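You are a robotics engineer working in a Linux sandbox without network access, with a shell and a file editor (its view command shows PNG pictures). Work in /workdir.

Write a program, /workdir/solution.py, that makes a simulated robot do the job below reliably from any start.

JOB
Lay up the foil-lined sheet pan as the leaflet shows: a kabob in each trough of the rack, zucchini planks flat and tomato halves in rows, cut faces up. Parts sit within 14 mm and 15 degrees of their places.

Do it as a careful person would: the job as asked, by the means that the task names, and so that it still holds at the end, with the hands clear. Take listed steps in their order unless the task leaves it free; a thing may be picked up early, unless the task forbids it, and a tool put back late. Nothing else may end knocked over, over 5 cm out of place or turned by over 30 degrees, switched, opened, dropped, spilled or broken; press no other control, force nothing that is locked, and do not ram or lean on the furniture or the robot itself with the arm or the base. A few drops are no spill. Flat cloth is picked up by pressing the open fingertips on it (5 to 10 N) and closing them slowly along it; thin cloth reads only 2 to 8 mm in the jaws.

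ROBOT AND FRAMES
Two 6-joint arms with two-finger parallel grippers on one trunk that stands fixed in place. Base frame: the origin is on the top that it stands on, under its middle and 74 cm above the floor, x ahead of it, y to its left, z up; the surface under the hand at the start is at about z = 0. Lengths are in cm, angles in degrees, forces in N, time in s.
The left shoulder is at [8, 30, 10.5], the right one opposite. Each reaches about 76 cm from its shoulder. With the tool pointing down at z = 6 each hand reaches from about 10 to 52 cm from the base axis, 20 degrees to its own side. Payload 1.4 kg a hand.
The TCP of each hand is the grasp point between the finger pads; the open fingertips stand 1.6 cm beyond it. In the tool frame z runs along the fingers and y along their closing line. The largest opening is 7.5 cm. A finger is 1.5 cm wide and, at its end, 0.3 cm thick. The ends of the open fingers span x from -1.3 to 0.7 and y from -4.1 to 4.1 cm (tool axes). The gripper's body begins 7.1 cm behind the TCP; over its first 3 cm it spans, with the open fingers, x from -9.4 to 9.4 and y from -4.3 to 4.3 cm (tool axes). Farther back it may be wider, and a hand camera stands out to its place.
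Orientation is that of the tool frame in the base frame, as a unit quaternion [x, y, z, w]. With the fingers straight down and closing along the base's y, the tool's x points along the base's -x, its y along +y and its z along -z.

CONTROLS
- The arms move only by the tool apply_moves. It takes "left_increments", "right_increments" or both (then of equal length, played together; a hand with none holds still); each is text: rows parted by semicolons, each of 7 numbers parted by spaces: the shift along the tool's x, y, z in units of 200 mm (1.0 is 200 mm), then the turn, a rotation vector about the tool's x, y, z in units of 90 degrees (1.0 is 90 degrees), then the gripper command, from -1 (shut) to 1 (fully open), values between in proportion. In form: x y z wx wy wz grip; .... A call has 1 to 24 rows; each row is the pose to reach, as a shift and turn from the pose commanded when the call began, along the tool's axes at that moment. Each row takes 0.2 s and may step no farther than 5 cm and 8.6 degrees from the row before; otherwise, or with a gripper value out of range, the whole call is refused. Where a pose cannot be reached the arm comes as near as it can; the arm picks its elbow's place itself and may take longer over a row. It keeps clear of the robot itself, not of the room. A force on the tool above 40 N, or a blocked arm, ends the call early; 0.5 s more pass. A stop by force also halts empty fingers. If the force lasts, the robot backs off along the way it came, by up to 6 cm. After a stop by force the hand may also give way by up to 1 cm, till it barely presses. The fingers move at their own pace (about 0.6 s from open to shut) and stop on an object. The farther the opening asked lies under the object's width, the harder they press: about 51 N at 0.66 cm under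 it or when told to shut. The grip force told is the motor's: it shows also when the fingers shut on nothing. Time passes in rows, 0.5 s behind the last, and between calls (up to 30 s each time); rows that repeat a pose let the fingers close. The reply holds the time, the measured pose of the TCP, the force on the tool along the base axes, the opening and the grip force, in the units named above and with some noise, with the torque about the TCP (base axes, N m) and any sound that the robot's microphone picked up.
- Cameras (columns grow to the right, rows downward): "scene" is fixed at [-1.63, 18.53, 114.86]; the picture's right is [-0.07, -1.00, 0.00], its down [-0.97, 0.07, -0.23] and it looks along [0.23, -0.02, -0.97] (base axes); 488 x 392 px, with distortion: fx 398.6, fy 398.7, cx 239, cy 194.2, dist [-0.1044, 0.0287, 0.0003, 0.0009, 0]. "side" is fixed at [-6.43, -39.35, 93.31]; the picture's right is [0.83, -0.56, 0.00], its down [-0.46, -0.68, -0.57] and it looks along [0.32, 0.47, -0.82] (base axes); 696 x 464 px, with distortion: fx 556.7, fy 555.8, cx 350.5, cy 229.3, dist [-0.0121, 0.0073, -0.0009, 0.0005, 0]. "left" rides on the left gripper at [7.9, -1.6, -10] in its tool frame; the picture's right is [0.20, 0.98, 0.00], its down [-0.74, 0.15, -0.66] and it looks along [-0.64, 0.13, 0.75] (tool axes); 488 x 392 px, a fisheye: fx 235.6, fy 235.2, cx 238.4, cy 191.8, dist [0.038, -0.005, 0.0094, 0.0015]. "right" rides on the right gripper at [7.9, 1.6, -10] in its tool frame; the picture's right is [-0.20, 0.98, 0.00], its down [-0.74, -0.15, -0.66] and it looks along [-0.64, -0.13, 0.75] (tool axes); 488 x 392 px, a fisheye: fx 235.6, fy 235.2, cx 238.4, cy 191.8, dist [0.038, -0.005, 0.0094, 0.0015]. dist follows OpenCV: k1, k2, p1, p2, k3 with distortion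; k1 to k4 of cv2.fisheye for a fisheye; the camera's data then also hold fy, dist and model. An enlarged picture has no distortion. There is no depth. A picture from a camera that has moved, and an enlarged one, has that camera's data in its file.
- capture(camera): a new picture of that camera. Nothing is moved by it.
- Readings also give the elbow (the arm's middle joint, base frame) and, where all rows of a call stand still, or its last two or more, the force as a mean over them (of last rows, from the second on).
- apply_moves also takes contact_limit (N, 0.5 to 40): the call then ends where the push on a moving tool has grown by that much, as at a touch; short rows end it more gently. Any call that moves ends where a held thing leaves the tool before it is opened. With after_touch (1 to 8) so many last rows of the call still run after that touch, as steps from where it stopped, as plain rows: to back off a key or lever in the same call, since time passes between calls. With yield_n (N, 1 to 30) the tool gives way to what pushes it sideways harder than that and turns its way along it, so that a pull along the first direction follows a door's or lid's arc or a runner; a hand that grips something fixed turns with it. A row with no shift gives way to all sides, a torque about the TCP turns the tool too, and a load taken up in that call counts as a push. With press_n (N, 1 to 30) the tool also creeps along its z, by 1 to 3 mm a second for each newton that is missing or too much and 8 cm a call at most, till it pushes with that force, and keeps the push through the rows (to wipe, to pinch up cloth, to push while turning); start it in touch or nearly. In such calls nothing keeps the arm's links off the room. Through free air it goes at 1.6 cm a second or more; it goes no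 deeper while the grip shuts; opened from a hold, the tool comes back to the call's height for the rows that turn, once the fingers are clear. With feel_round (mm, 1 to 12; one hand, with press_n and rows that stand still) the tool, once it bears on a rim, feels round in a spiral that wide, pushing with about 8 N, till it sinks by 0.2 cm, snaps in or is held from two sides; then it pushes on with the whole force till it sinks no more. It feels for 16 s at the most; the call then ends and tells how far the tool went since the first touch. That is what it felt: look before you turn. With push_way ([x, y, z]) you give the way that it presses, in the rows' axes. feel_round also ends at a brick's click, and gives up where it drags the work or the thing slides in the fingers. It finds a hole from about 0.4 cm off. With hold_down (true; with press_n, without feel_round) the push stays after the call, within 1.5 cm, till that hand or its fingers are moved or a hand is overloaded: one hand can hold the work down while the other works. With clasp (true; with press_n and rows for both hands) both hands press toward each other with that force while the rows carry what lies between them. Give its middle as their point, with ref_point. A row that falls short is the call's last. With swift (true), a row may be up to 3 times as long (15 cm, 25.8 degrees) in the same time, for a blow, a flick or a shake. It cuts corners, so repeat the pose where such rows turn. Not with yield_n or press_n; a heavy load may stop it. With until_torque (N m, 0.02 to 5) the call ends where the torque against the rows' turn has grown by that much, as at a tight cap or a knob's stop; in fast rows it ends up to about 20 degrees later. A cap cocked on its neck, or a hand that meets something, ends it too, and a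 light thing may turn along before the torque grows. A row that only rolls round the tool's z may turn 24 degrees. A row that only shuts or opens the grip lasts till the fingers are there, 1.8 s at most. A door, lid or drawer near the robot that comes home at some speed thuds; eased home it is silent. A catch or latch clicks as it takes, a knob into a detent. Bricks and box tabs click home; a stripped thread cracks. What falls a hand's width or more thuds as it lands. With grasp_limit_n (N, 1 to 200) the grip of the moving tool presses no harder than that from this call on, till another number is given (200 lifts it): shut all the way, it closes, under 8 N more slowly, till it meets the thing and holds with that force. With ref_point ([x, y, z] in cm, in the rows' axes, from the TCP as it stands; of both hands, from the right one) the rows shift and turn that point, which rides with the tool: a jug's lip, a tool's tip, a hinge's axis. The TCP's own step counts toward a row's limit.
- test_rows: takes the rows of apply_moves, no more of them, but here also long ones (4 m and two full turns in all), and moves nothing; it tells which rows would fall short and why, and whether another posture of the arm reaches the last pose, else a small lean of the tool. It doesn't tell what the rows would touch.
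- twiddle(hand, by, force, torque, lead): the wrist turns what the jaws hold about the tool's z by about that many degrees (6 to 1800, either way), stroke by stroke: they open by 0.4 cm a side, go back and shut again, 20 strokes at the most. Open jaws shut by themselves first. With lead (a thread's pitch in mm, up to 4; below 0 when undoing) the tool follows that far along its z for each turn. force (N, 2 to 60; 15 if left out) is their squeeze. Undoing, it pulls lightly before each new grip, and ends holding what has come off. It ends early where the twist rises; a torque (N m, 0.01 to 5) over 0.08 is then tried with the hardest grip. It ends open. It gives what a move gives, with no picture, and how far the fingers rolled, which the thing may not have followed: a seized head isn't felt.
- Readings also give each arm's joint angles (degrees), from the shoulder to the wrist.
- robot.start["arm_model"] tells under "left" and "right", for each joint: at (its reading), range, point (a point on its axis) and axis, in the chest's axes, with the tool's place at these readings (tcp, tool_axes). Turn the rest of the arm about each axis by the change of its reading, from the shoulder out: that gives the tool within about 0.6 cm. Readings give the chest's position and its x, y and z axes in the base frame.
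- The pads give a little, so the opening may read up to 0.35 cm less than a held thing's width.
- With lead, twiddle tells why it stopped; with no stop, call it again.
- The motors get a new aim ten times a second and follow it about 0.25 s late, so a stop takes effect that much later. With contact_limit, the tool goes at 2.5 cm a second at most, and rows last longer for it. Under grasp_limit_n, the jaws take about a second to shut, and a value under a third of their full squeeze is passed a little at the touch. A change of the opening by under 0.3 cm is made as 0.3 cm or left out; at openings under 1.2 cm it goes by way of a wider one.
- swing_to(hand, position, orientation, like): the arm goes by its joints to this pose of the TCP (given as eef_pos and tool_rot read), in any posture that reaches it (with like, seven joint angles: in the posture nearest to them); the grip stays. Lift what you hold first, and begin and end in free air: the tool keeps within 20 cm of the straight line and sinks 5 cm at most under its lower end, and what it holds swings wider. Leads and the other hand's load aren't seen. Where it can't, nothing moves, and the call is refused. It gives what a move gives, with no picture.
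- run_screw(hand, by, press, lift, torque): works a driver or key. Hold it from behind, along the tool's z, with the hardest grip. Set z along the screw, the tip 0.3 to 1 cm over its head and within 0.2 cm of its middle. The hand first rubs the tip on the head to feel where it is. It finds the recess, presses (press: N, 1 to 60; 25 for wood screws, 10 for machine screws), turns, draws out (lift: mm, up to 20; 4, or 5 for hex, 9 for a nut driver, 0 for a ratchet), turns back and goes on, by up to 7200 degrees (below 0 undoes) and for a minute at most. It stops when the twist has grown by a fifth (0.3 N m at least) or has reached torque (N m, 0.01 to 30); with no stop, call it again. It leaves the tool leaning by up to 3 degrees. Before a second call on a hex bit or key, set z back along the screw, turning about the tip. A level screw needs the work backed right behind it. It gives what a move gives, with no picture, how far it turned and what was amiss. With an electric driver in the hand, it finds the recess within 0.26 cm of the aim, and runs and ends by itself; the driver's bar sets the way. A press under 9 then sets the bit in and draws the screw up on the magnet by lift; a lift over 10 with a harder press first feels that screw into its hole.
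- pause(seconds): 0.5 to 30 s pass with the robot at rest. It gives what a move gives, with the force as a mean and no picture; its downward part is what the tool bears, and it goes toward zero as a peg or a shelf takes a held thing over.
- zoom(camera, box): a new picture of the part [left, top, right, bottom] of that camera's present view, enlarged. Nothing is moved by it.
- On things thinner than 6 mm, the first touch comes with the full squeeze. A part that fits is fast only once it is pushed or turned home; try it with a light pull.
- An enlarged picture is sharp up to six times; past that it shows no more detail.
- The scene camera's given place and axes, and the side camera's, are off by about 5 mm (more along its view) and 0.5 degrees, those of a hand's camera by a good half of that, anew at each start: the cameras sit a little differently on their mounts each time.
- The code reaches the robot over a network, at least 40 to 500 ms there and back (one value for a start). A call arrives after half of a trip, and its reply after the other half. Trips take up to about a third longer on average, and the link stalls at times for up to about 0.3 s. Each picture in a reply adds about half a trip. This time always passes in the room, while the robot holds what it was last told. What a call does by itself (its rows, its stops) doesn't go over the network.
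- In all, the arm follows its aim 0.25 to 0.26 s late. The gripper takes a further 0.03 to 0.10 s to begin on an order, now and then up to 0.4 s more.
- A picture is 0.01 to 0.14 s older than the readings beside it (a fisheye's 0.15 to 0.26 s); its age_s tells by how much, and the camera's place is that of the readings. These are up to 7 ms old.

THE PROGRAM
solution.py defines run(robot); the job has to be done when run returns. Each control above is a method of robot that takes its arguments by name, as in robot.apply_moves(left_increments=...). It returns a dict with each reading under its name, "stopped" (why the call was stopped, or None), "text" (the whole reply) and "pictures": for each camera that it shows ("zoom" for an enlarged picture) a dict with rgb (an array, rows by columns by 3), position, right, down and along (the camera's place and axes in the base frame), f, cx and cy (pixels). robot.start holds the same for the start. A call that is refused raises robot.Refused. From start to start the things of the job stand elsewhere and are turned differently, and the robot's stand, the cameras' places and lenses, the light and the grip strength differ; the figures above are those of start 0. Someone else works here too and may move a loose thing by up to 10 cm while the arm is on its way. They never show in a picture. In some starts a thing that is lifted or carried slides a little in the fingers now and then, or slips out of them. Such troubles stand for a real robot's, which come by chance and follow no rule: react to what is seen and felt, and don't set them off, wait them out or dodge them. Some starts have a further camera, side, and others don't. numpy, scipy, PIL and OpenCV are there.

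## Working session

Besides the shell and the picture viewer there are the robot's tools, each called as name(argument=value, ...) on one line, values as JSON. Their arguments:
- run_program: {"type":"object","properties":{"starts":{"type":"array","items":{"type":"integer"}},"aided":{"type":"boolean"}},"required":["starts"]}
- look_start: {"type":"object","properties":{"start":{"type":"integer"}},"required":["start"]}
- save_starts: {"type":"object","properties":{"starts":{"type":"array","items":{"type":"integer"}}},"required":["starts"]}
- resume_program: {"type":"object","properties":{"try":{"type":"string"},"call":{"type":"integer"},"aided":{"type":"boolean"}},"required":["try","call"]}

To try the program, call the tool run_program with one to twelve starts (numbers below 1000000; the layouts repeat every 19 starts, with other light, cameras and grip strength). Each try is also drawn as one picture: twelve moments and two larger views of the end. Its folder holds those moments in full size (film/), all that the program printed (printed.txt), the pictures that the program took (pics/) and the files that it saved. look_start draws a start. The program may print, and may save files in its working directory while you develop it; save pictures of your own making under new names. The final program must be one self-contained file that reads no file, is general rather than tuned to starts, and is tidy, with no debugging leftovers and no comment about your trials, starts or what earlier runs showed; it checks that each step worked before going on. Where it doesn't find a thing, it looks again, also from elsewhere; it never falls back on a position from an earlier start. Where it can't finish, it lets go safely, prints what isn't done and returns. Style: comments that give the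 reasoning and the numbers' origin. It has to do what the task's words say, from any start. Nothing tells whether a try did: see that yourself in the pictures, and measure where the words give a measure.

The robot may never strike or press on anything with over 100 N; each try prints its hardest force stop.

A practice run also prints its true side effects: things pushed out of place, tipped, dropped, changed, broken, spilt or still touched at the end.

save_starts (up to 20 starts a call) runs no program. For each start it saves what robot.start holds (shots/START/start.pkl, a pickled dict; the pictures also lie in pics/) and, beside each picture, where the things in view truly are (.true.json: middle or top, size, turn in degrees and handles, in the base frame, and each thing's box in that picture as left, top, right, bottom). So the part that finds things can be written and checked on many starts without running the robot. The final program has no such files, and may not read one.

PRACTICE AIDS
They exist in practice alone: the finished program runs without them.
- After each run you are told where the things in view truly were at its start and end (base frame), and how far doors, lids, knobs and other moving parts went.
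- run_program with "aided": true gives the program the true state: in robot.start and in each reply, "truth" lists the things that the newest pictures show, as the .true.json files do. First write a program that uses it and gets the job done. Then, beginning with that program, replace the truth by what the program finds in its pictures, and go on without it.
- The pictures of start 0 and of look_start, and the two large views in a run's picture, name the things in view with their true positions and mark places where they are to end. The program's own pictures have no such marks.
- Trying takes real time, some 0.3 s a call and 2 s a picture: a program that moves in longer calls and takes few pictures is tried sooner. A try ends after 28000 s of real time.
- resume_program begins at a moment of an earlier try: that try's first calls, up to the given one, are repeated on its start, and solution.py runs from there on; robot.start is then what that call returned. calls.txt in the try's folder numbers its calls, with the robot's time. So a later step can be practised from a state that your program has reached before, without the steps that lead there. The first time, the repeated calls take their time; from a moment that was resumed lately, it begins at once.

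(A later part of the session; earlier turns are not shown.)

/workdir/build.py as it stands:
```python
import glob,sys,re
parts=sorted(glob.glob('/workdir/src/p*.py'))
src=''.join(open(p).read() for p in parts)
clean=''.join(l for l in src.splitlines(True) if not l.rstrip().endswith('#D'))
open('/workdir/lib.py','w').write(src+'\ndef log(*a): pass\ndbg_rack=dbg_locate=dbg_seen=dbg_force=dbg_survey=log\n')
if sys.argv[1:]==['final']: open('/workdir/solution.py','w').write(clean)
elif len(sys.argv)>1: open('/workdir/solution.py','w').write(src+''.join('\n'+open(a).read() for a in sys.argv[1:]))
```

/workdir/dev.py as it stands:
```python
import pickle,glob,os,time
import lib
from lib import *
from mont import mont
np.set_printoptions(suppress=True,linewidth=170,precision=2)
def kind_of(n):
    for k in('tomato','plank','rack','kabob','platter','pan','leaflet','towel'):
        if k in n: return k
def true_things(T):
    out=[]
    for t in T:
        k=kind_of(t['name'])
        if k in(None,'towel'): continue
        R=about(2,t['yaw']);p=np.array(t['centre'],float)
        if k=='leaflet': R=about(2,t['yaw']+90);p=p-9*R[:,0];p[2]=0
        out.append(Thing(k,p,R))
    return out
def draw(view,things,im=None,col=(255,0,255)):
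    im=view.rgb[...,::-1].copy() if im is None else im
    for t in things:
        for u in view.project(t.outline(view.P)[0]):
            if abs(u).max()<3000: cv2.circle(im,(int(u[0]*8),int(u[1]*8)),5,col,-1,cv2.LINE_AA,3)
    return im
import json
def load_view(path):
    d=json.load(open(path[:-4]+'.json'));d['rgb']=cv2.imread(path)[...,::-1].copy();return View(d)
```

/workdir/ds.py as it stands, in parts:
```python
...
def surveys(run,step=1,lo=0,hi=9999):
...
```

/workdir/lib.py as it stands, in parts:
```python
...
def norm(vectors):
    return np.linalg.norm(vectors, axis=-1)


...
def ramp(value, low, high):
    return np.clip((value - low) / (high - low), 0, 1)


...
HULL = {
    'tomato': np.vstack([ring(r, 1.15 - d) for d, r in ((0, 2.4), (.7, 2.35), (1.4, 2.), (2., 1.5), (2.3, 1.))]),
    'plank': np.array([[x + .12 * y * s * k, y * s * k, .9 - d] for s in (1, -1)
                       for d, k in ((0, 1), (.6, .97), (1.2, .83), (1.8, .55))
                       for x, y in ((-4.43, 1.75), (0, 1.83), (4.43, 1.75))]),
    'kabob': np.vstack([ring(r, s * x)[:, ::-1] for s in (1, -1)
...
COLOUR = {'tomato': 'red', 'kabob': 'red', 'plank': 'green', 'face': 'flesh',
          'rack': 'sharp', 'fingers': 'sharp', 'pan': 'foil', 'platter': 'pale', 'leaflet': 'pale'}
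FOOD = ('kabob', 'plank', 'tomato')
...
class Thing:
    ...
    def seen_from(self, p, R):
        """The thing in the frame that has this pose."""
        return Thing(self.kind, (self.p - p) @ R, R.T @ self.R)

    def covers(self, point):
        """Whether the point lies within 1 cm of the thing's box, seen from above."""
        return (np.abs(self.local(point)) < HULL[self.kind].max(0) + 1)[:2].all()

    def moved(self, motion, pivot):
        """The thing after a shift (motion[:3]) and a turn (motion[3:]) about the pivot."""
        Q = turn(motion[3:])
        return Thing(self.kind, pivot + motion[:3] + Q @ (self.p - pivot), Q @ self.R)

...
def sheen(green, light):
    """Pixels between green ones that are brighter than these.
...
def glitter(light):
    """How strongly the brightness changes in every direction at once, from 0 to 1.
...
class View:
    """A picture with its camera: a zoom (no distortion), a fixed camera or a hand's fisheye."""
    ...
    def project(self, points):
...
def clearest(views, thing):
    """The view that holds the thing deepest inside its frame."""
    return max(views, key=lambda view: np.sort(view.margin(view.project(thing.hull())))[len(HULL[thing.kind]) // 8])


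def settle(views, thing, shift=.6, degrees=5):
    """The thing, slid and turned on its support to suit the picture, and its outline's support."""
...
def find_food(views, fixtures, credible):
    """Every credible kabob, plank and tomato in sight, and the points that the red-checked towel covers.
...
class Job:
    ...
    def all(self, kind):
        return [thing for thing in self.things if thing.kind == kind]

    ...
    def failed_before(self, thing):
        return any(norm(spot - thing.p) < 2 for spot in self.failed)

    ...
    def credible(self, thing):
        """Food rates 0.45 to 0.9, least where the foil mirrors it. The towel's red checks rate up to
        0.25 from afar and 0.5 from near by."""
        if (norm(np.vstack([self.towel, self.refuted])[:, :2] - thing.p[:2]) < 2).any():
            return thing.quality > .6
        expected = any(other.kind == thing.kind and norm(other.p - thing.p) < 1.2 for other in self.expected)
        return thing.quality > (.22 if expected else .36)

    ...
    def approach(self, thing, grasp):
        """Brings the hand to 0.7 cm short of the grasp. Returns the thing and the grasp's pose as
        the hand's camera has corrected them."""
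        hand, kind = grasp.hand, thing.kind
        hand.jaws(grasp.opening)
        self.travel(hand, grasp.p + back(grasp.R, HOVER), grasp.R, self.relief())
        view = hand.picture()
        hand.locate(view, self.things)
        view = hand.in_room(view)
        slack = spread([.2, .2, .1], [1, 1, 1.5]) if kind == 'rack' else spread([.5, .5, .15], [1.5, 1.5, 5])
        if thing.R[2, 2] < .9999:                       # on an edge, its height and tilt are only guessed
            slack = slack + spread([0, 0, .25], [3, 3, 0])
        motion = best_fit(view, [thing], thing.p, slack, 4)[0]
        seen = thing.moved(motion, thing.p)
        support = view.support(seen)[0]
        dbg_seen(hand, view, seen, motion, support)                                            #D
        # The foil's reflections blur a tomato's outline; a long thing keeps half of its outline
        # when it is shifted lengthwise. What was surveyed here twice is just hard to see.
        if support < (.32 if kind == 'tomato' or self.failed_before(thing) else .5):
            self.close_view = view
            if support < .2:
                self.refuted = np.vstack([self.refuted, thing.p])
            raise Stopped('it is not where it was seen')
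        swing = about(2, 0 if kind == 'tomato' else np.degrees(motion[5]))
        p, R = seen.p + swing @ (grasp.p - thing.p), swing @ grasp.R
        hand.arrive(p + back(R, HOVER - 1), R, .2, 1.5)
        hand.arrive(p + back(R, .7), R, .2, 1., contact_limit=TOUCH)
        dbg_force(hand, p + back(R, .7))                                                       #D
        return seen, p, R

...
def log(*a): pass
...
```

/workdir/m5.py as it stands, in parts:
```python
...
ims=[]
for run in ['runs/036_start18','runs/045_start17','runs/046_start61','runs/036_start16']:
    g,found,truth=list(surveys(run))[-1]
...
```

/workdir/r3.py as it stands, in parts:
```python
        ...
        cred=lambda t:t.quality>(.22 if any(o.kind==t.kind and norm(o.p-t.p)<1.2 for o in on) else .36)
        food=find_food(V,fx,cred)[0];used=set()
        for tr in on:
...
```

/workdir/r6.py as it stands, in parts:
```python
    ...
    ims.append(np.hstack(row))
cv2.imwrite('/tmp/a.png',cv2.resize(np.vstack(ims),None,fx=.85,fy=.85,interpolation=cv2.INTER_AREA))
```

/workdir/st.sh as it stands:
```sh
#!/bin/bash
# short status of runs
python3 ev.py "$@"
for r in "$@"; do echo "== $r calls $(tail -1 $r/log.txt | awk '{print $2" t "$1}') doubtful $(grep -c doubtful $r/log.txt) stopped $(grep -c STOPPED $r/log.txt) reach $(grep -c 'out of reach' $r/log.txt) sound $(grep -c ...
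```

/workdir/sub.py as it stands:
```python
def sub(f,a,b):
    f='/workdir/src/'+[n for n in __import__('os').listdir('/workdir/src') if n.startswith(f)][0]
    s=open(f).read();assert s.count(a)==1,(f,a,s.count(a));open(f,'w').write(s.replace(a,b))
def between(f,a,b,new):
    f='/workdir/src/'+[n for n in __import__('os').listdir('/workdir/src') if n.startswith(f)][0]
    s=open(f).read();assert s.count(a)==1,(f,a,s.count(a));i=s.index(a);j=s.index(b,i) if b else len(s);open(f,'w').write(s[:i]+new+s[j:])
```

```bash
cd /workdir; ./st.sh runs/057_* | grep -v "another try"; python3 tl.py runs/057_start252 kabob,tomato 400 900 | cut -c1-230
```

```text
057_start243 r1 0.11 (-0.1 -0.1) 1° k4 0.25 (-0.1 -0.0) 1° p4 0.52 (+0.0 +0.0) 0° t3 0.25 (-0.1 +0.1) 0° | moves 14 search 2 tilted [4, 4, 1]
057_start252 r1 0.11 (+0.1 +0.1) 0° k4 0.34 (+0.1 +0.1) 0° p4 0.65 (+0.0 +0.3) 2° t3 0.34 (+0.1 +0.1) 0° | moves 20 search 3 tilted [62, 33, 1, 2]
057_start256 r1 0.28 (-0.2 +0.2) 0° k4 0.47 (-0.2 +0.1) 0° p4 0.43 (-0.1 -0.2) 2° t3 0.45 (-0.1 -0.0) 0° | moves 15 search 0 tilted [2, 7, 3]
== runs/057_start243 calls 556 t 1024 doubtful 0 stopped 1 reach 0 sound 0
== runs/057_start252 calls 751 t 1384 doubtful 1 stopped 2 reach 0 sound 0
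== runs/057_start256 calls 511 t 834 doubtful 0 stopped 2 reach 0 sound 0
402 pan-0.8-0.3/-0.5 k(7.3,8.6)+0.1-0.4 k(2.4,8.6)+0.2-0.5 k(-2.3,8.6)+0.1-0.2 k(-7.0,8.8)+0.1-0.1 t(26.4,-28.6)-0.0-0.6 t(2.5,-50.0)-0.4+0.2 t(-6.4,-36.5)-0.2-0.3
    403 MOVE tomato [ 31.45 -39.99 1.55] -0.07 -> [ 44.37 -14.91 1.55] right [0. 0. 0. 0. 1.2] lean 0.0 skew 0 6.6 0.0 0.0 
436 pan-0.8-0.2/-0.5 k(7.3,8.6)+0.1-0.5 k(2.4,8.6)+0.2-0.6 k(-2.3,8.6)+0.1-0.3 k(-7.0,8.8)+0.1-0.2 t(26.4,-28.6)-0.0-0.7 t(6.5,-11.7)+0.2-0.5 t(2.5,-50.0)-0.5+0.1
    437 MOVE tomato [ 40.31 -52.96 1.15] 0.01 -> [ 37.89 -14.88 1.55] right [-20. 0. 0. 0. 1.2] lean 0.0 skew 0 6.6 0.44 0.44 
471 pan-0.8-0.2/-0.6 k(7.3,8.6)+0.1-0.5 k(2.4,8.6)+0.2-0.6 k(-2.3,8.6)-0.0-0.2 k(-7.0,8.8)+0.1-0.2 kFAKE(5,-11) t(26.4,-28.6)-0.0-0.6 t(6.5,-11.7)MISS t(-0.2,-11.4)-0.7-0.0
    472 MOVE tomato [ 37.01 -14.56 1.55] 0.01 -> [ 31.38 -14.96 1.55] right [10. 0. 0. 0. 0.9] lean 0.0 skew 0 6.6 1.01 0.56 
503 pan-0.8-0.3/-0.5 k(7.3,8.6)+0.1-0.4 k(2.4,8.6)+0.2-0.5 k(-2.3,8.6)+0.0-0.2 k(-7.0,8.8)+0.1-0.1 t(26.4,-28.6)-0.0-0.6 t(6.5,-11.7)-0.9+1.0 t(-6.3,-11.6)+0.2-0.6
    504 MOVE tomato [ 43.46 -13.89 1.55] -0.08 -> [ 44.37 -14.93 1.55] right [0. 0. 0. 0. 1.2] lean 0.0 skew 0 6.6 0.0 0.0 
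    517 STOPPED row 1 (right hand): the held thing left the tool; the commanded pose is now the measured one idth: 4.55 | right_g
538 pan-0.8-0.2/-0.6 k(7.3,8.6)+0.1-0.5 k(2.4,8.6)+0.2-0.5 k(-2.3,8.6)+0.0-0.3 k(-7.0,8.8)+0.0-0.1 t(26.4,-28.6)-0.0-0.6 t(6.4,-11.9)-1.1+1.2 t(-6.3,-11.6)+0.2-0.7
    539 MOVE tomato [ 43.19 -13.8 1.55] -0.06 -> [ 44.38 -14.86 1.55] right [0. 0. 0. 0. 1.2] lean 0.0 skew 0 6.6 0.0 0.0 
558 pan-0.8-0.2/-0.5 k(7.3,8.6)+0.1-0.5 k(2.4,8.6)+0.2-0.6 k(-2.3,8.6)+0.1-0.2 k(-7.0,8.8)+0.1-0.2 t(26.4,-28.6)-0.0-0.7 t(6.4,-11.9)+0.0-0.6 t(-6.3,-11.6)+0.2-0.7
558 pan-0.8-0.2/-0.5 k(7.3,8.6)+0.1-0.5 k(2.4,8.6)+0.2-0.6 k(-2.3,8.6)+0.1-0.2 k(-7.0,8.8)+0.1-0.2 t(26.4,-28.6)-0.0-0.7 t(6.4,-11.9)+0.0-0.6 t(-6.3,-11.6)+0.2-0.7
    559 MOVE tomato [ 64.41 -32.11 1.15] -0.02 -> [ 37.89 -14.88 1.55] right [36. 0. 0. 0. 1.2] lean 0.0 skew 0 6.6 1.55 1.44 
597 pan-0.8-0.2/-0.5 k(7.3,8.6)+0.1-0.5 k(2.4,8.6)+0.2-0.5 k(-2.3,8.6)+0.0-0.2 k(-7.0,8.8)+0.1-0.2 kFAKE(2,-12) t(6.4,-11.9)+0.1-0.5 t(0.1,-11.6)MISS t(-6.3,-11.6)-0.1-0.9
    597 SEARCH tomato 
607 pan-0.8-0.2/-0.5 k(7.3,8.6)+0.1-0.5 k(2.4,8.6)+0.2-0.5 k(-2.3,8.6)+0.0-0.2 k(-7.0,8.8)+0.1-0.2 kFAKE(2,-12) t(6.4,-11.9)+0.1-0.5 t(0.1,-11.6)MISS t(-6.3,-11.6)-0.1-0.9
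615 pan-0.8-0.2/-0.5 k(7.3,8.6)+0.1-0.5 k(2.4,8.6)+0.2-0.5 k(-2.3,8.6)+0.0-0.2 k(-7.0,8.8)+0.1-0.2 kFAKE(2,-12) t(6.4,-11.9)+0.1-0.5 t(0.1,-11.6)MISS t(-6.3,-11.6)-0.1-0.9
619 pan-0.8-0.2/-0.5 k(7.3,8.6)+0.1-0.5 k(2.4,8.6)+0.2-0.5 k(-2.3,8.6)+0.0-0.2 k(-7.0,8.8)+0.1-0.2 kFAKE(2,-12) t(6.4,-11.9)+0.1-0.5 t(0.1,-11.6)MISS t(-6.3,-11.6)-0.1-0.9
621 pan-0.8-0.2/-0.5 k(7.3,8.6)+0.1-0.5 k(2.4,8.6)+0.2-0.5 k(-2.3,8.6)+0.0-0.2 k(-7.0,8.8)+0.1-0.2 kFAKE(2,-12) t(6.4,-11.9)+0.1-0.5 t(0.1,-11.6)MISS t(-6.3,-11.6)-0.1-0.9
623 pan-0.8-0.2/-0.5 k(7.3,8.6)+0.1-0.5 k(2.4,8.6)+0.2-0.5 k(-2.3,8.6)+0.0-0.2 k(-7.0,8.8)+0.1-0.2 kFAKE(2,-12) t(6.4,-11.9)+0.1-0.5 t(0.1,-11.6)MISS t(-6.3,-11.6)-0.1-0.9
625 pan-0.8-0.2/-0.5 k(7.3,8.6)+0.1-0.5 k(2.4,8.6)+0.2-0.5 k(-2.3,8.6)+0.0-0.2 k(-7.0,8.8)+0.1-0.2 kFAKE(2,-12) t(6.4,-11.9)+0.1-0.5 t(0.1,-11.6)MISS t(-6.3,-11.6)-0.1-0.9
627 pan-0.8-0.2/-0.5 k(7.3,8.6)+0.1-0.5 k(2.4,8.6)+0.2-0.5 k(-2.3,8.6)+0.0-0.2 k(-7.0,8.8)+0.1-0.2 kFAKE(2,-12) t(6.4,-11.9)+0.1-0.5 t(0.1,-11.6)MISS t(-6.3,-11.6)-0.1-0.9
629 pan-0.8-0.2/-0.5 k(7.3,8.6)+0.1-0.5 k(2.4,8.6)+0.2-0.5 k(-2.3,8.6)+0.0-0.2 k(-7.0,8.8)+0.1-0.2 kFAKE(2,-12) kFAKE(-18,79) t(6.4,-11.9)+0.1-0.5 t(0.1,-11.6)MISS t(-6.3,-11.6)-0.1-0.9
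631 pan-0.8-0.2/-0.5 k(7.3,8.6)+0.1-0.5 k(2.4,8.6)+0.2-0.5 k(-2.3,8.6)+0.0-0.2 k(-7.0,8.8)+0.1-0.2 kFAKE(2,-12) kFAKE(-18,79) t(6.4,-11.9)+0.1-0.5 t(0.1,-11.6)MISS t(-6.3,-11.6)-0.1-0.9 tFAKE(-32,80)
    635 MOVE kabob [ 40.08 -15.14 1.95] 38.8 -> [ 39. -30. 1.95] right [18. 0. 0. 0. 0.6] lean -8.0 skew 0 5.1 2.24 0.81 
653 pan-0.8-0.2/-0.5 k(7.3,8.6)+0.1-0.5 k(2.4,8.6)+0.2-0.6 k(-2.3,8.6)+0.0-0.2 k(-7.0,8.8)+0.1-0.1 kFAKE(-2,-12) t(6.4,-11.9)+0.1-0.5 t(0.1,-11.6)MISS t(-6.3,-11.6)-0.9+0.4
653 pan-0.8-0.2/-0.5 k(7.3,8.6)+0.1-0.5 k(2.4,8.6)+0.2-0.6 k(-2.3,8.6)+0.0-0.2 k(-7.0,8.8)+0.1-0.1 kFAKE(-2,-12) t(6.4,-11.9)+0.1-0.5 t(0.1,-11.6)MISS t(-6.3,-11.6)-0.9+0.4
    655 MOVE kabob [ 36.31 -15.28 1.95] 150.59 -> [ 21.5 -10. 1.55] right [0. 0. 0. 0. 0.9] lean 0.0 skew 0 4.3 0.24 0.0 
673 pan-0.8-0.2/-0.5 k(7.3,8.6)+0.1-0.5 k(2.4,8.6)+0.2-0.6 k(-2.3,8.6)+0.0-0.3 k(-7.0,8.8)+0.1-0.2 kFAKE(-5,-11) t(6.4,-11.9)+0.1-0.6 t(0.1,-11.6)MISS t(-6.3,-11.6)-0.0-1.0
673 pan-0.8-0.2/-0.5 k(7.3,8.6)+0.1-0.5 k(2.4,8.6)+0.2-0.6 k(-2.3,8.6)+0.0-0.3 k(-7.0,8.8)+0.1-0.2 kFAKE(-5,-11) t(6.4,-11.9)+0.1-0.6 t(0.1,-11.6)MISS t(-6.3,-11.6)-0.0-1.0
    673 SEARCH tomato 
683 pan-0.8-0.2/-0.5 k(7.3,8.6)+0.1-0.5 k(2.4,8.6)+0.2-0.6 k(-2.3,8.6)+0.0-0.3 k(-7.0,8.8)+0.1-0.2 kFAKE(-5,-11) t(6.4,-11.9)+0.1-0.6 t(0.1,-11.6)MISS t(-6.3,-11.6)-0.0-1.0
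691 pan-0.8-0.2/-0.5 k(7.3,8.6)+0.1-0.5 k(2.4,8.6)+0.2-0.6 k(-2.3,8.6)+0.0-0.3 k(-7.0,8.8)+0.1-0.2 kFAKE(-5,-11) t(6.4,-11.9)+0.1-0.6 t(0.1,-11.6)MISS t(-6.3,-11.6)-0.0-1.0
695 pan-0.8-0.2/-0.5 k(7.3,8.6)+0.1-0.5 k(2.4,8.6)+0.2-0.6 k(-2.3,8.6)+0.0-0.3 k(-7.0,8.8)+0.1-0.2 kFAKE(-5,-11) t(6.4,-11.9)+0.1-0.6 t(0.1,-11.6)MISS t(-6.3,-11.6)-0.0-1.0
697 pan-0.8-0.2/-0.5 k(7.3,8.6)+0.1-0.5 k(2.4,8.6)+0.2-0.6 k(-2.3,8.6)+0.0-0.3 k(-7.0,8.8)+0.1-0.2 kFAKE(-5,-11) t(6.4,-11.9)+0.1-0.6 t(0.1,-11.6)MISS t(-6.3,-11.6)-0.0-1.0
699 pan-0.8-0.2/-0.5 k(7.3,8.6)+0.1-0.5 k(2.4,8.6)+0.2-0.6 k(-2.3,8.6)+0.0-0.3 k(-7.0,8.8)+0.1-0.2 kFAKE(-5,-11) t(6.4,-11.9)+0.1-0.6 t(0.1,-11.6)MISS t(-6.3,-11.6)-0.0-1.0
701 pan-0.8-0.2/-0.5 k(7.3,8.6)+0.1-0.5 k(2.4,8.6)+0.2-0.6 k(-2.3,8.6)+0.0-0.3 k(-7.0,8.8)+0.1-0.2 kFAKE(-5,-11) t(6.4,-11.9)+0.1-0.6 t(0.1,-11.6)MISS t(-6.3,-11.6)-0.0-1.0
703 pan-0.8-0.2/-0.5 k(7.3,8.6)+0.1-0.5 k(2.4,8.6)+0.2-0.6 k(-2.3,8.6)+0.0-0.3 k(-7.0,8.8)+0.1-0.2 kFAKE(-5,-11) t(6.4,-11.9)+0.1-0.6 t(0.1,-11.6)MISS t(-6.3,-11.6)-0.0-1.0
705 pan-0.8-0.2/-0.5 k(7.3,8.6)+0.1-0.5 k(2.4,8.6)+0.2-0.6 k(-2.3,8.6)+0.0-0.3 k(-7.0,8.8)+0.1-0.2 kFAKE(-5,-11) kFAKE(-18,80) t(6.4,-11.9)+0.1-0.6 t(0.1,-11.6)MISS t(-6.3,-11.6)-0.0-1.0
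707 pan-0.8-0.2/-0.5 k(7.3,8.6)+0.1-0.5 k(2.4,8.6)+0.2-0.6 k(-2.3,8.6)+0.0-0.3 k(-7.0,8.8)+0.1-0.2 kFAKE(-5,-11) kFAKE(-18,80) t(6.4,-11.9)+0.1-0.6 t(0.1,-11.6)MISS t(-6.3,-11.6)-0.0-1.0 tFAKE(-32,81)
    711 MOVE kabob [ 33.11 -14.13 1.95] -0.71 -> [ 21.5 -12.5 1.55] right [0. 0. 2.8 0. 0.9] lean 0.0 skew 0 4.3 2.89 1.87 
729 pan-0.8-0.2/-0.5 k(7.3,8.6)+0.1-0.5 k(2.4,8.6)+0.2-0.6 k(-2.3,8.6)+0.0-0.3 k(-7.0,8.8)+0.1-0.2 t(6.4,-11.9)+0.1-0.5 t(0.1,-11.6)MISS t(-6.3,-11.6)-0.8+0.4
729 pan-0.8-0.2/-0.5 k(7.3,8.6)+0.1-0.5 k(2.4,8.6)+0.2-0.6 k(-2.3,8.6)+0.0-0.3 k(-7.0,8.8)+0.1-0.2 t(6.4,-11.9)+0.1-0.5 t(0.1,-11.6)MISS t(-6.3,-11.6)-0.8+0.4
    729 SEARCH tomato 
739 pan-0.8-0.2/-0.5 k(7.3,8.6)+0.1-0.5 k(2.4,8.6)+0.2-0.6 k(-2.3,8.6)+0.0-0.3 k(-7.0,8.8)+0.1-0.2 t(6.4,-11.9)+0.1-0.5 t(0.1,-11.6)MISS t(-6.3,-11.6)-0.8+0.4
747 pan-0.8-0.2/-0.5 k(7.3,8.6)+0.1-0.5 k(2.4,8.6)+0.2-0.6 k(-2.3,8.6)+0.0-0.3 k(-7.0,8.8)+0.1-0.2 t(6.4,-11.9)+0.1-0.5 t(0.1,-11.6)MISS t(-6.3,-11.6)-0.8+0.4
751 pan-0.8-0.2/-0.5 k(7.3,8.6)+0.1-0.5 k(2.4,8.6)+0.2-0.6 k(-2.3,8.6)+0.0-0.3 k(-7.0,8.8)+0.1-0.2 t(6.4,-11.9)+0.1-0.5 t(0.1,-11.6)-0.4+0.4 t(-6.3,-11.6)-0.8+0.4
```

```bash
cd /workdir; python3 tl.py runs/057_start256 tomato 330 900 | cut -c1-200;  grep -n "seen tomato" runs/057_start256/log.txt | cut -c1-150; grep -n "seen plank\|SEARCH" runs/057_start243/log.txt | cut -c1-150
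```

```text
338 pan+0.1-0.8/+0.2 t(23.7,-24.6)-0.4-0.0 t(14.1,-40.6)-0.3+0.3 t(-1.7,-37.6)-0.0+0.4 tFAKE(-44,60)
    339 MOVE tomato [ 35.92 -35.02 1.55] 0.04 -> [44.08 -9.57 1.55] right [0. 0. 0. 0. 1.2] lean 0.0 skew 0 6.6 0.0 0.0 
373 pan+0.1-0.8/+0.2 t(23.7,-24.6)-0.5-0.1 t(14.1,-40.6)-0.3+0.2 t(6.4,-11.5)-0.0+0.1 tFAKE(-44,60) tFAKE(4,-13)
    374 MOVE tomato [ 41.96 -10.88 1.55] 0.01 -> [37.59 -9.57 1.55] right [18. 0. 0. 0. 1.2] lean 0.0 skew 0 6.6 1.2 0.36 
393 pan+0.1-0.8/+0.2 t(23.7,-24.6)-0.4-0.0 t(14.1,-40.6)-0.3+0.2 t(6.4,-11.5)-0.0+0.2 tFAKE(-44,61) tFAKE(4,-13)
393 pan+0.1-0.8/+0.2 t(23.7,-24.6)-0.4-0.0 t(14.1,-40.6)-0.3+0.2 t(6.4,-11.5)-0.0+0.2 tFAKE(-44,61) tFAKE(4,-13)
    394 MOVE tomato [ 41.98 -10.88 1.55] 0.02 -> [37.58 -9.58 1.55] right [0. 0. 0. 0. 0.9] lean 0.0 skew 0 6.0 1.87 0.45 
412 pan+0.1-0.8/+0.2 t(23.7,-24.6)-0.4-0.1 t(14.1,-40.6)-0.3+0.3 t(6.4,-11.5)-0.0+0.2 tFAKE(-44,60)
412 pan+0.1-0.8/+0.2 t(23.7,-24.6)-0.4-0.1 t(14.1,-40.6)-0.3+0.3 t(6.4,-11.5)-0.0+0.2 tFAKE(-44,60)
    413 MOVE tomato [ 51.52 -38.08 1.7 ] 0.19 -> [37.59 -9.6 1.55] right [0. 0. 0. 0. 1.2] lean 0.0 skew 0 6.6 0.0 0.0 
446 pan+0.1-0.8/+0.2 t(23.7,-24.6)-0.5-0.1 t(6.4,-11.5)+0.1+0.1 t(-0.2,-12.1)-0.6-0.6 tFAKE(-44,60)
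    447 MOVE tomato [ 36.79 -10.52 1.55] 0.05 -> [37.58 -9.58 1.55] right [0. 0. 0. 0. 1.2] lean 0.0 skew 0 6.6 0.0 0.0 
    458 STOPPED row 1 (right hand): the held thing left the tool; the commanded pose is now the measured one width: 4.51 | right_
479 pan+0.1-0.8/+0.2 t(23.7,-24.6)-0.4-0.0 t(6.4,-11.5)+0.1+0.1 t(-0.1,-11.8)+0.1+0.5 tFAKE(-44,60)
    480 MOVE tomato [ 60.91 -22.32 1.15] 0.11 -> [31.07 -9.6 1.55] right [25. 0. 0. 0. 1.2] lean 0.0 skew 0 6.0 0.84 0.69 
511 pan+0.1-0.8/+0.3 t(6.4,-11.5)+0.1+0.1 t(-0.1,-11.8)+0.1+0.5 t(-6.5,-12.3)+0.2+0.4 tFAKE(-44,61)
154: 575 343   seen tomato [ 35.91 -35.02   1.58] m [-0.01 -0.01  0.03 -0.12 -0.07 -0.11] support 0.93
158: 584 351   seen tomato [0.08 0.19 1.4 ] m [-0.02  0.    0.07  0.47  1.15 -0.05] support 0.86
160: 592 355   seen tomato [0.11 0.15 1.43] m [-0.01 -0.04  0.04  0.26  4.11 -0.1 ] support 0.81
169: 635 378   seen tomato [ 41.69 -10.81   1.54] m [-0.27  0.07 -0.01 -0.03 -0.05  0.35] support 0.2
176: 674 398   seen tomato [ 42.08 -11.1    1.55] m [ 0.1  -0.22 -0.    0.04  0.02  0.06] support 0.15
184: 706 417   seen tomato [ 51.49 -38.08   1.68] m [-0.03  0.01 -0.02  0.64  1.27  0.04] support 0.87
188: 717 427   seen tomato [0.   0.23 1.47] m [-0.06  0.05  0.11  1.44  1.    0.07] support 0.8
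190: 723 430   seen tomato [-0.01  0.29  1.49] m [ 0.01  0.06  0.01  0.48 -2.75  0.06] support 0.63
199: 754 451   seen tomato [ 37.24 -10.     1.54] m [ 0.44  0.53 -0.01 -0.06 -0.12  0.01] support 0.33
204: 764 460   seen tomato [0.19 0.22 1.25] m [ 0.17  0.03  0.    0.22 -4.34  0.08] support 0.67
206: 765 463   seen tomato [0.16 0.26 1.26] m [-0.02  0.03 -0.   -0.06 -2.01  0.07] support 0.78
216: 799 484   seen tomato [ 60.88 -22.31   1.18] m [-0.03  0.01  0.03 -0.04 -0.37  0.32] support 0.89
220: 808 492   seen tomato [0.63 0.25 1.33] m [0.03 0.06 0.13 0.48 2.71 0.22] support 0.89
222: 818 496   seen tomato [0.61 0.28 1.41] m [-0.03  0.03  0.09  0.29  0.9   0.09] support 0.88
90: 403 211   seen plank [ 48.44 -29.01   1.37] m [-0.02 -0.12  0.04  0.02 -0.2  -0.47] support 0.89
94: 412 218   seen plank [0.47 0.22 1.34] m [-0.23  0.04  0.19 -2.73  0.33  0.48] support 0.87
96: 417 221   seen plank [0.48 0.21 1.38] m [ 0.01 -0.01  0.04  0.3   0.51  0.18] support 0.87
105: 458 243   seen plank [  9.24 -12.17   0.99] m [-0.21 -0.1   0.09 -0.19  0.03 -1.36] support 0.43
112: 491 262   seen plank [ 30.35 -25.91   1.32] m [-0.06  0.01  0.02 -0.09  0.46 -0.88] support 0.88
116: 502 270   seen plank [0.4  0.18 1.89] m [-0.18  0.    0.16 -0.93  0.32  0.2 ] support 0.83
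118: 511 274   seen plank [0.46 0.13 1.81] m [ 0.08 -0.02 -0.08  1.28 -0.9   0.31] support 0.7
128: 551 295   seen plank [  9.21 -12.21   0.98] m [-0.24 -0.14  0.08 -0.23  0.07 -1.57] support 0.47
132: 562 303   seen plank [1.62 0.16 1.33] m [ 0.9   0.    0.11 -0.2   4.48 -0.  ] support 0.65
133: 568 305   seen plank [2.09 0.12 1.29] m [ 0.51 -0.02 -0.12  0.6  -3.8  -0.88] support 0.59
143: 608 329   seen plank [ 60.55 -32.65   0.9 ] m [-0.   -0.    0.    0.17  0.11  0.54] support 0.84
147: 621 338   seen plank [0.53 0.23 1.32] m [ 0.12  0.07  0.31  0.21  1.13 -0.8 ] support 0.85
149: 635 343   seen plank [0.5  0.21 1.38] m [-0.01 -0.03  0.06 -0.85 -2.14 -0.52] support 0.89
156: 653 359 SEARCH plank
160: 708 379   seen plank [16.66  4.83  1.01] m [-0.04  0.05  0.11  0.16 -0.26  1.59] support 0.84
164: 718 386   seen plank [0.02 0.07 1.2 ] m [-0.04 -0.03  0.01 -1.48 -1.23  0.01] support 0.89
166: 723 389   seen plank [-0.01  0.    1.2 ] m [-0.06 -0.06  0.01  0.45  3.69  0.29] support 0.74
205: 855 474 SEARCH tomato
```

```bash
cd /workdir; cat > r4.py <<'E'
from ds import *
ims=[]
for run,N in (('runs/057_start252',597),('runs/057_start256',511),('runs/057_start243',556),('runs/036_start18',0),('runs/046_start61',0),('runs/035_start10',0)):
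    S=surveys(run);n,fs,th,rec=[s for s in S if s[0]==N][0] if N else S[-1]
    ps=[t for t in rec if t.kind=='pan'][0]
    V=[load_view(f) for f in fs[:6]];t=Thing('tomato',ps.p+[0,-11,0],np.eye(3))
    v=clearest(V,t);c=v.project(t.p).astype(int)
    r=v.rgb.astype(np.float32);s=cv2.GaussianBlur(r,(0,0),.7);ex=np.clip((s[...,0]-s[...,1])*1.6,0,255)
    x0,y0=np.clip(c-[50,60],0,[488-100,392-120]);cut=lambda a:cv2.resize(a[y0:y0+120,x0:x0+100],None,fx=2.6,fy=2.6,interpolation=cv2.INTER_CUBIC)
    ims.append(np.vstack([cut(v.rgb[...,::-1].copy()),cut(np.dstack([v.maps['red']*255]*3).astype(np.uint8)),cut(np.dstack([ex]*3).astype(np.uint8))]))
cv2.imwrite('/tmp/a.png',np.hstack(ims))
E
python3 r4.py
```

```text
(no output)
```

View /tmp/a.png

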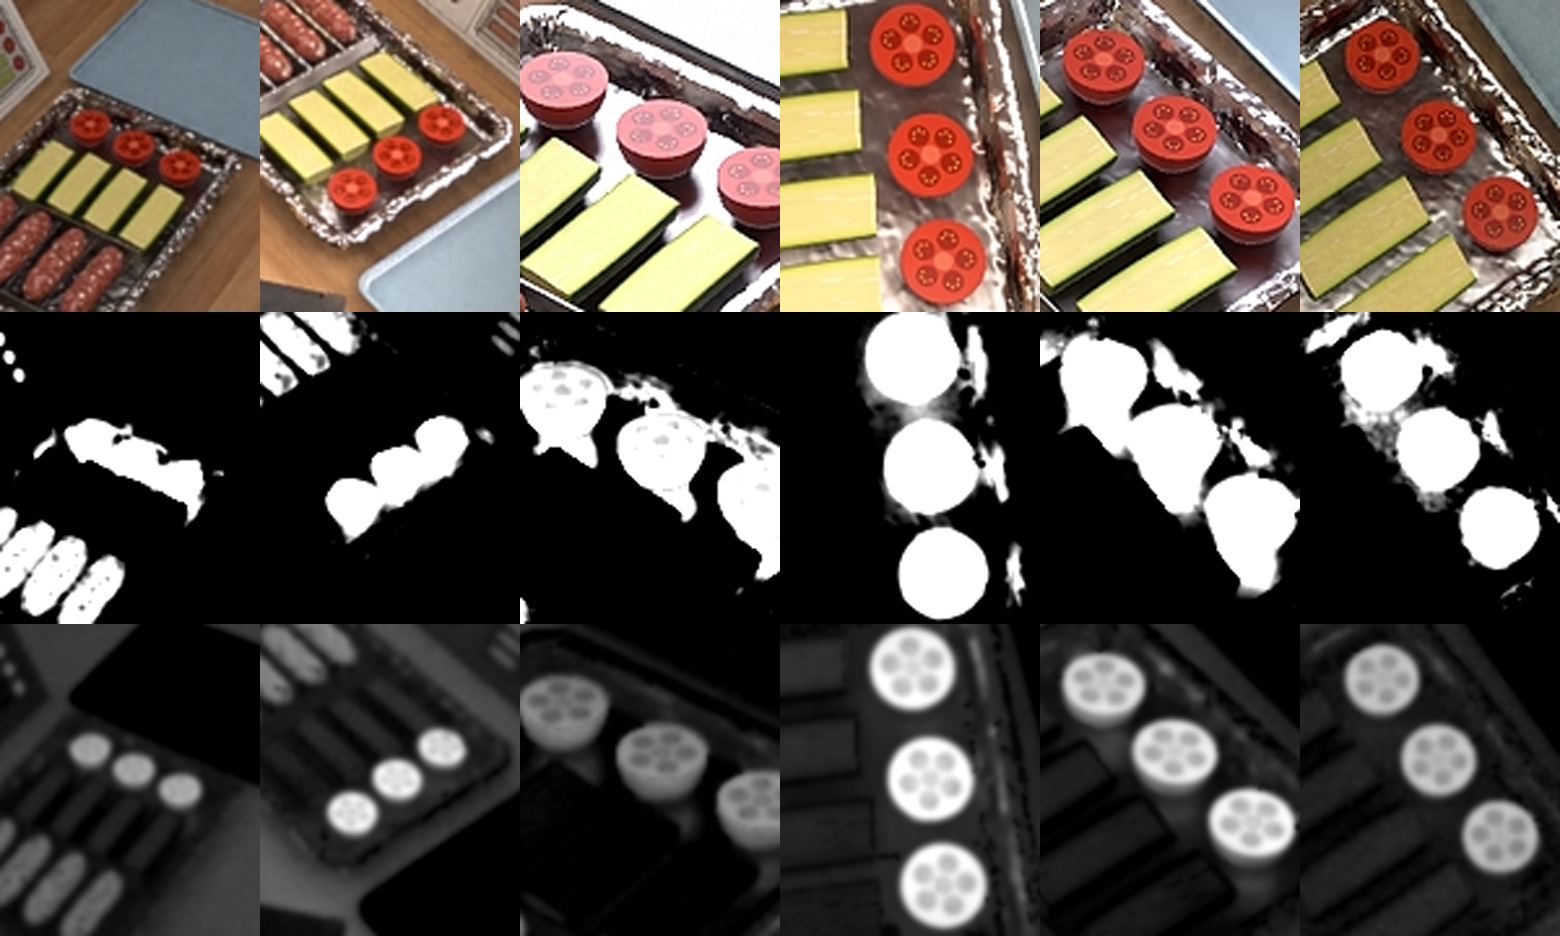

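```bash
cd /workdir; cat > r5.py <<'E'
"""tomato fit: variants"""
from ds import *
import sys
rng=np.random.default_rng(1)
HULL['cut']=HULL['tomato'][:24];HULL['whole']=HULL['tomato'];COLOUR['cut']=COLOUR['whole']='pulp';lib.FOOD=FOOD+('cut','whole')
def add(v,lo,hi):
    s=cv2.GaussianBlur(v.rgb.astype(np.float32),(0,0),.7);g=v.maps['red'];L=np.log(np.maximum(s[...,0]-s[...,1],0)+8)
    top=cv2.dilate(L*cv2.erode((g>.6).astype(np.float32),np.ones((3,3))),np.ones((17,17)))
    v.maps['pulp']=g*ramp(L-top,lo,hi)
R={}
for run in sys.argv[2:]:
    grp=run[5:] if '_start2' in run and len(run)>16 else 'usual'
    for n,fs,th,rec in surveys(run,int(sys.argv[1]),330,1900):
        pt=[t for t in th if t.kind=='pan'][0]
        fx=[t for t in rec if t.kind in('pan','platter','leaflet')];ps=fx[0]
        on=[t.seen_from(pt.p,pt.R) for t in th if t.kind=='tomato' and pt.covers(t.p)]
        on=[Thing(q.kind,ps.p+ps.R@q.p,ps.R@q.R) for q in on]
        if not on: continue
        V=[load_view(f) for f in fs[:6]]
        for tr in on:
            t=tr.moved(np.r_[rng.normal(0,.3,2),0,0,0,0],tr.p);v=clearest(V,t)
            for mode in(('tomato',),('whole',-1.2,-.6),('whole',-.9,-.4),('cut',-.9,-.4),('cut',-.7,-.3),('cut',-.5,-.2)):
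                if mode[1:]: add(v,*mode[1:])
                s,sup=settle([v],Thing(mode[0],t.p,t.R))
                R.setdefault(grp,{}).setdefault(mode,[]).append([*(s.p-tr.p)[:2],norm((s.p-tr.p)[:2]),0,sup])
for g in R:
  for k in R[g]:
    E=np.array(R[g][k]);print(g,k,len(E),'bias',E[:,:2].mean(0),'err p90 %.2f max %.2f'%(np.percentile(E[:,2],90),E[:,2].max()),'sup min %.2f med %.2f'%(E[:,4].min(),np.median(E[:,4])))
E
python3 r5.py 1 runs/057_* runs/049_start6* runs/046_start6* runs/036_start1[678]
```

```text
057_start243 ('tomato',) 6 bias [ 0.06 -0.11] err p90 0.18 max 0.22 sup min 0.61 med 0.68
057_start243 ('whole', -1.2, -0.6) 6 bias [ 0.06 -0.13] err p90 0.22 max 0.27 sup min 0.87 med 0.88
057_start243 ('whole', -0.9, -0.4) 6 bias [ 0.12 -0.17] err p90 0.30 max 0.32 sup min 0.86 med 0.89
057_start243 ('cut', -0.9, -0.4) 6 bias [ 0.   -0.04] err p90 0.11 max 0.16 sup min 0.67 med 0.69
057_start243 ('cut', -0.7, -0.3) 6 bias [-0.03  0.02] err p90 0.11 max 0.11 sup min 0.71 med 0.73
057_start243 ('cut', -0.5, -0.2) 6 bias [-0.08  0.09] err p90 0.20 max 0.20 sup min 0.75 med 0.79
057_start252 ('tomato',) 21 bias [-0.   -0.17] err p90 0.48 max 0.51 sup min 0.39 med 0.46
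057_start252 ('whole', -1.2, -0.6) 21 bias [-0.04 -0.24] err p90 0.32 max 0.35 sup min 0.87 med 0.88
057_start252 ('whole', -0.9, -0.4) 21 bias [ 0.02 -0.33] err p90 0.41 max 0.43 sup min 0.88 med 0.93
057_start252 ('cut', -0.9, -0.4) 21 bias [-0.1 -0.1] err p90 0.26 max 0.32 sup min 0.70 med 0.85
057_start252 ('cut', -0.7, -0.3) 21 bias [-0.13 -0.06] err p90 0.22 max 0.28 sup min 0.80 med 0.91
057_start252 ('cut', -0.5, -0.2) 21 bias [-0.16 -0.05] err p90 0.22 max 0.28 sup min 0.91 med 0.94
057_start256 ('tomato',) 10 bias [-0.1  0.1] err p90 0.30 max 0.34 sup min 0.45 med 0.59
057_start256 ('whole', -1.2, -0.6) 10 bias [0.04 0.11] err p90 0.16 max 0.31 sup min 0.90 med 0.92
057_start256 ('whole', -0.9, -0.4) 10 bias [0.07 0.18] err p90 0.23 max 0.35 sup min 0.91 med 0.91
057_start256 ('cut', -0.9, -0.4) 10 bias [-0.17 -0.02] err p90 0.28 max 0.29 sup min 0.91 med 0.93
057_start256 ('cut', -0.7, -0.3) 10 bias [-0.15  0.01] err p90 0.26 max 0.27 sup min 0.94 med 0.94
057_start256 ('cut', -0.5, -0.2) 10 bias [-0.13  0.02] err p90 0.27 max 0.27 sup min 0.91 med 0.91
usual ('tomato',) 141 bias [-0.09  0.14] err p90 0.44 max 0.48 sup min 0.36 med 0.55
usual ('whole', -1.2, -0.6) 141 bias [-0.04  0.1 ] err p90 0.27 max 0.34 sup min 0.86 med 0.91
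usual ('whole', -0.9, -0.4) 141 bias [-0.03  0.09] err p90 0.25 max 0.33 sup min 0.80 med 0.93
usual ('cut', -0.9, -0.4) 141 bias [-0.11  0.13] err p90 0.38 max 0.45 sup min 0.80 med 0.90
usual ('cut', -0.7, -0.3) 141 bias [-0.11  0.13] err p90 0.37 max 0.44 sup min 0.79 med 0.94
usual ('cut', -0.5, -0.2) 141 bias [-0.11  0.11] err p90 0.37 max 0.43 sup min 0.68 med 0.91
```

```bash
cd /workdir; cp lib.py lib_oldred.py; python3 - <<'E'
from sub import *
between('p2',"    return {'red': ramp(across","def sheen(",'''    # A mirror image in the foil has its thing's hue but under a third of its strength. The cut face
    # is half as bright again as the rest of a plank.
    red = strongest(ramp(across, .07, .22), np.log(np.maximum(smooth[..., 0] - smooth[..., 1], 0) + 8), -1.2, -.6)
    flesh = strongest(green, cv2.GaussianBlur(light, (0, 0), .7), -.45, -.15)
    return {'red': red, 'green': green, 'flesh': flesh, 'pale': ramp(along, .08, .26), 'light': light, 'glitter': glitter(light)}


def strongest(colour, strength, low, high):
    """The colour map, faded out where the strength is that far under the colour's best within 8 pixels."""
    best = cv2.dilate(strength * cv2.erode(np.float32(colour > .6), np.ones((3, 3))), np.ones((17, 17)))
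    return colour * ramp(strength - best, low, high)


''')
E
python3 build.py
sed -i 's/food=find_food(V,fx,cred)\[0\]/food=find_food(V,fx,cred if len(os.environ.get("LOW",""))==0 else lambda t:t.quality>.2)[0]/' r3.py
export OMP_NUM_THREADS=1 LOW=1; (python3 r3.py 4 runs/057_* runs/049_* runs/056_start256 >/tmp/1.txt 2>&1 & python3 r3.py 5 runs/046_* runs/036_* runs/035_* > /tmp/2.txt 2>&1; wait; cat /tmp/1.txt /tmp/2.txt)
```

```text
057_start243 kL 0.4/q0.64 kP 0.3/q0.61 pL 1.8/q0.47 pP 0.3/q0.90 tL 0.3/q0.24 tP 0.2/q0.87 miss 437t(39,-38) fake 40k(38,-66)0.28 40t(28,-57)0.22 40k(31,-68)0.20 169k(38,-66)0.28
057_start252 kL 0.3/q0.77 kP 0.5/q0.69 pL 0.3/q0.87 pP 0.2/q0.91 tL 0.7/q0.82 tP 0.5/q0.87 miss fake 40t(41,-73)0.25 40t(40,-67)0.22 40t(27,-57)0.22 172t(41,-73)0.25
057_start256 kL 1.1/q0.77 kP 0.5/q0.73 pL 0.4/q0.80 pP 0.2/q0.85 tL 0.5/q0.86 tP 0.2/q0.92 miss fake 40t(-6,62)0.41 40t(-7,64)0.36 40k(-6,80)0.36 170t(-7,62)0.41
049_start64 kL 0.1/q0.74 kP 0.2/q0.70 pL 0.3/q0.85 pP 0.1/q0.90 tL 0.2/q0.87 miss fake 38t(36,-52)0.21
049_start65 kL 0.2/q0.75 kP 0.2/q0.79 pL 0.8/q0.79 pP 0.3/q0.91 tL 0.5/q0.82 tP 0.3/q0.93 miss fake
049_start70 kL 0.5/q0.75 kP 0.2/q0.68 pL 0.3/q0.70 pP 0.2/q0.91 tL 0.4/q0.85 miss fake 38t(36,-41)0.22 170t(36,-41)0.23 170k(41,-52)0.21 308t(36,-41)0.23
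049_start76 kL 0.3/q0.76 kP 0.2/q0.78 pL 0.3/q0.89 pP 0.2/q0.87 tL 0.4/q0.88 tP 0.1/q0.92 miss fake
056_start256 kL 1.0/q0.77 kP 0.8/q0.39 pL 0.7/q0.57 pP 0.2/q0.82 tL 0.5/q0.85 tP 0.4/q0.91 miss 1678p(17,-15) fake 40t(-6,62)0.42 40k(-6,67)0.30 40k(3,83)0.29 40k(3,77)0.29
046_start57 kL 0.6/q0.45 kP 0.2/q0.75 pL 0.4/q0.87 pP 0.2/q0.88 tL 0.5/q0.94 tP 0.2/q0.94 miss 39t(53,-11) 199t(53,-11) 358t(53,-11) fake 39k(24,-38)0.22 39t(26,-53)0.22 39k(32,-39)0.20 39k(33,-49)0.20
046_start58 kL 0.2/q0.78 kP 0.3/q0.71 pL 0.2/q0.88 pP 0.2/q0.90 tL 0.3/q0.85 tP 0.2/q0.92 miss fake 199t(32,-52)0.20 364t(31,-64)0.24
046_start59 kL 0.3/q0.77 kP 0.3/q0.75 pL 0.3/q0.86 pP 0.1/q0.90 tL 0.4/q0.85 miss fake 38t(36,-52)0.26 197t(36,-52)0.26 363t(36,-52)0.27
046_start60 kL 0.1/q0.77 kP 0.1/q0.75 pL 0.2/q0.87 pP 0.1/q0.88 tL 0.1/q0.87 miss fake
046_start61 kL 0.3/q0.63 kP 0.7/q0.57 pL 0.3/q0.90 pP 0.1/q0.90 tL 0.7/q0.84 tP 0.1/q0.90 miss fake 39k(37,-59)0.28 39t(42,-66)0.22 39t(28,-51)0.22 39k(31,-62)0.20
046_start62 kL 0.2/q0.76 kP 0.1/q0.73 pL 0.1/q0.84 pP 0.1/q0.78 tL 0.3/q0.82 miss fake 39t(38,-68)0.29 205t(38,-68)0.27 364t(37,-68)0.30
036_start12 kL 0.1/q0.79 kP 0.1/q0.77 pL 0.2/q0.90 pP 0.1/q0.90 tL 0.4/q0.83 miss fake 38k(43,-59)0.23
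036_start13 kL 0.4/q0.75 kP 0.3/q0.66 pL 0.3/q0.88 pP 0.2/q0.91 tL 0.2/q0.86 miss fake
036_start15 kL 0.9/q0.77 kP 0.4/q0.76 pL 0.3/q0.89 pP 0.2/q0.86 tL 0.4/q0.94 tP 0.1/q0.92 miss fake 39k(43,-67)0.25 39k(44,-59)0.24 39t(38,-66)0.21 199k(44,-59)0.24
036_start16 kL 0.2/q0.78 kP 0.2/q0.77 pL 0.6/q0.89 pP 0.3/q0.90 tL 0.7/q0.93 tP 0.3/q0.93 miss fake 38t(42,-59)0.21 367t(42,-59)0.20
036_start17 kL 0.9/q0.74 kP 0.5/q0.68 pL 0.4/q0.88 pP 0.2/q0.89 tL 0.4/q0.81 tP 0.2/q0.87 miss fake 37k(33,-61)0.21 190k(33,-61)0.22 333k(33,-61)0.22 333t(28,-63)0.20
036_start18 kL 0.3/q0.71 kP 0.3/q0.71 pL 0.2/q0.88 pP 0.1/q0.89 tL 0.3/q0.82 tP 0.0/q0.87 miss fake 39t(30,-55)0.21 39k(37,-40)0.20 39t(31,-42)0.20 196t(30,-55)0.21
035_start1 kL 0.1/q0.78 kP 0.3/q0.77 pL 0.4/q0.87 pP 0.3/q0.90 tL 0.3/q0.85 tP 0.2/q0.91 miss fake 39t(32,-52)0.25 202t(32,-52)0.26
035_start10 kL 0.4/q0.80 kP 0.2/q0.77 pL 0.3/q0.87 pP 0.1/q0.91 tL 0.2/q0.88 tP 0.1/q0.90 miss fake 37t(33,-60)0.27 198t(33,-60)0.27
035_start11 kL 0.1/q0.80 kP 0.1/q0.76 pL 0.6/q0.82 pP 0.1/q0.88 tL 0.6/q0.87 tP 0.1/q0.93 miss fake
035_start4 kL 0.1/q0.76 kP 0.2/q0.71 pL 0.1/q0.88 pP 0.1/q0.91 tL 0.2/q0.88 miss fake 39t(37,-57)0.21 199t(37,-57)0.20
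035_start6 kL 0.5/q0.76 kP 0.2/q0.79 pL 0.4/q0.88 pP 0.2/q0.90 tL 0.6/q0.86 tP 0.2/q0.93 miss fake
035_start9 kL 0.3/q0.74 kP 0.3/q0.72 pL 0.2/q0.89 pP 0.1/q0.89 tL 0.2/q0.84 miss fake 38t(36,-69)0.25 38k(42,-54)0.24 38k(43,-65)0.22 38t(36,-61)0.21
```

```bash
cd /workdir; cat > r7.py <<'E'
"""phantoms in hand views, old and new red"""
from ds import *
import sys,lib_oldred as old
for run in sys.argv[1:]:
    T=pickle.load(open(run+'/truth.pkl','rb'))
    P=sorted((f for f in glob.glob(run+'/pics/*.png') if not os.path.basename(f).startswith('000')),key=lambda f:int(os.path.basename(f).split('_')[0]))
    F=dict(zip([int(l.split()[0]) for l in open(run+'/calls.txt') if l.split()[3] in('zoom','capture')],P))
    out=[]
    for n,f in F.items():
        if 'right' not in f or n not in T: continue
        d=json.load(open(f[:-4]+'.json'))
        if d['position'][2]<17 or not any('towel' in t['name'] for t in T[n]): continue
        d['rgb']=cv2.imread(f)[...,::-1].copy();th=true_things(T[n]);tw=np.array([t['centre'] for t in T[n] if 'towel' in t['name']][0])
        q=[]
        for M in (old,lib):
            food=M.find_food([M.View(d)],[],lambda t:t.quality>.2)[0]
            q.append(max([t.quality for t in food if norm(t.p-tw)<14 and all(norm(t.p-o.p)>4 for o in th if o.kind in FOOD)],default=0))
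        if max(q): out.append('%.2f>%.2f'%tuple(q))
        if len(out)>7: break
    print(run,*out,flush=True)
E
export OMP_NUM_THREADS=1; (timeout 400 python3 r7.py runs/047_* runs/048_* >/tmp/1.txt 2>&1 & timeout 400 python3 r7.py runs/046_start57 runs/046_start59 runs/049_start70 runs/057_start252 runs/057_start243 > /tmp/2.txt 2>&1; wait; cat /tmp/1.txt /tmp/2.txt)
```

```text
runs/047_start57
runs/047_start59 0.28>0.26 0.27>0.24 0.25>0.23
runs/047_start70
runs/048_start59
runs/048_start70
runs/046_start57
runs/046_start59
runs/049_start70 0.48>0.52 0.28>0.28 0.26>0.25 0.24>0.22 0.00>0.24
runs/057_start252 0.23>0.21
runs/057_start243 0.28>0.28
```

```bash
cd /workdir; python3 - <<'E'
from sub import *
sub('p6','''        """Food rates 0.45 to 0.9, least where the foil mirrors it. The towel's red checks rate up to
        0.25 from afar and 0.5 from near by."""''','''        """Food rates 0.6 to 0.9, less if it is partly hidden or glares. The towel's red checks rate
        up to 0.3 from afar and 0.5 from near by."""''')
sub('p6','(.22 if expected else .36)','(.25 if expected else .4)')
sub('p6','''        # The foil's reflections blur a tomato's outline; a long thing keeps half of its outline
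        # when it is shifted lengthwise. What was surveyed here twice is just hard to see.
        if support < (.32 if kind == 'tomato' or self.failed_before(thing) else .5):''','''        # A long thing keeps half of its outline when it is shifted lengthwise. What was surveyed
        # here twice is just hard to see.
        if support < (.32 if self.failed_before(thing) else .5):''')
E
python3 build.py shim.py
```

```text
(no output)
```

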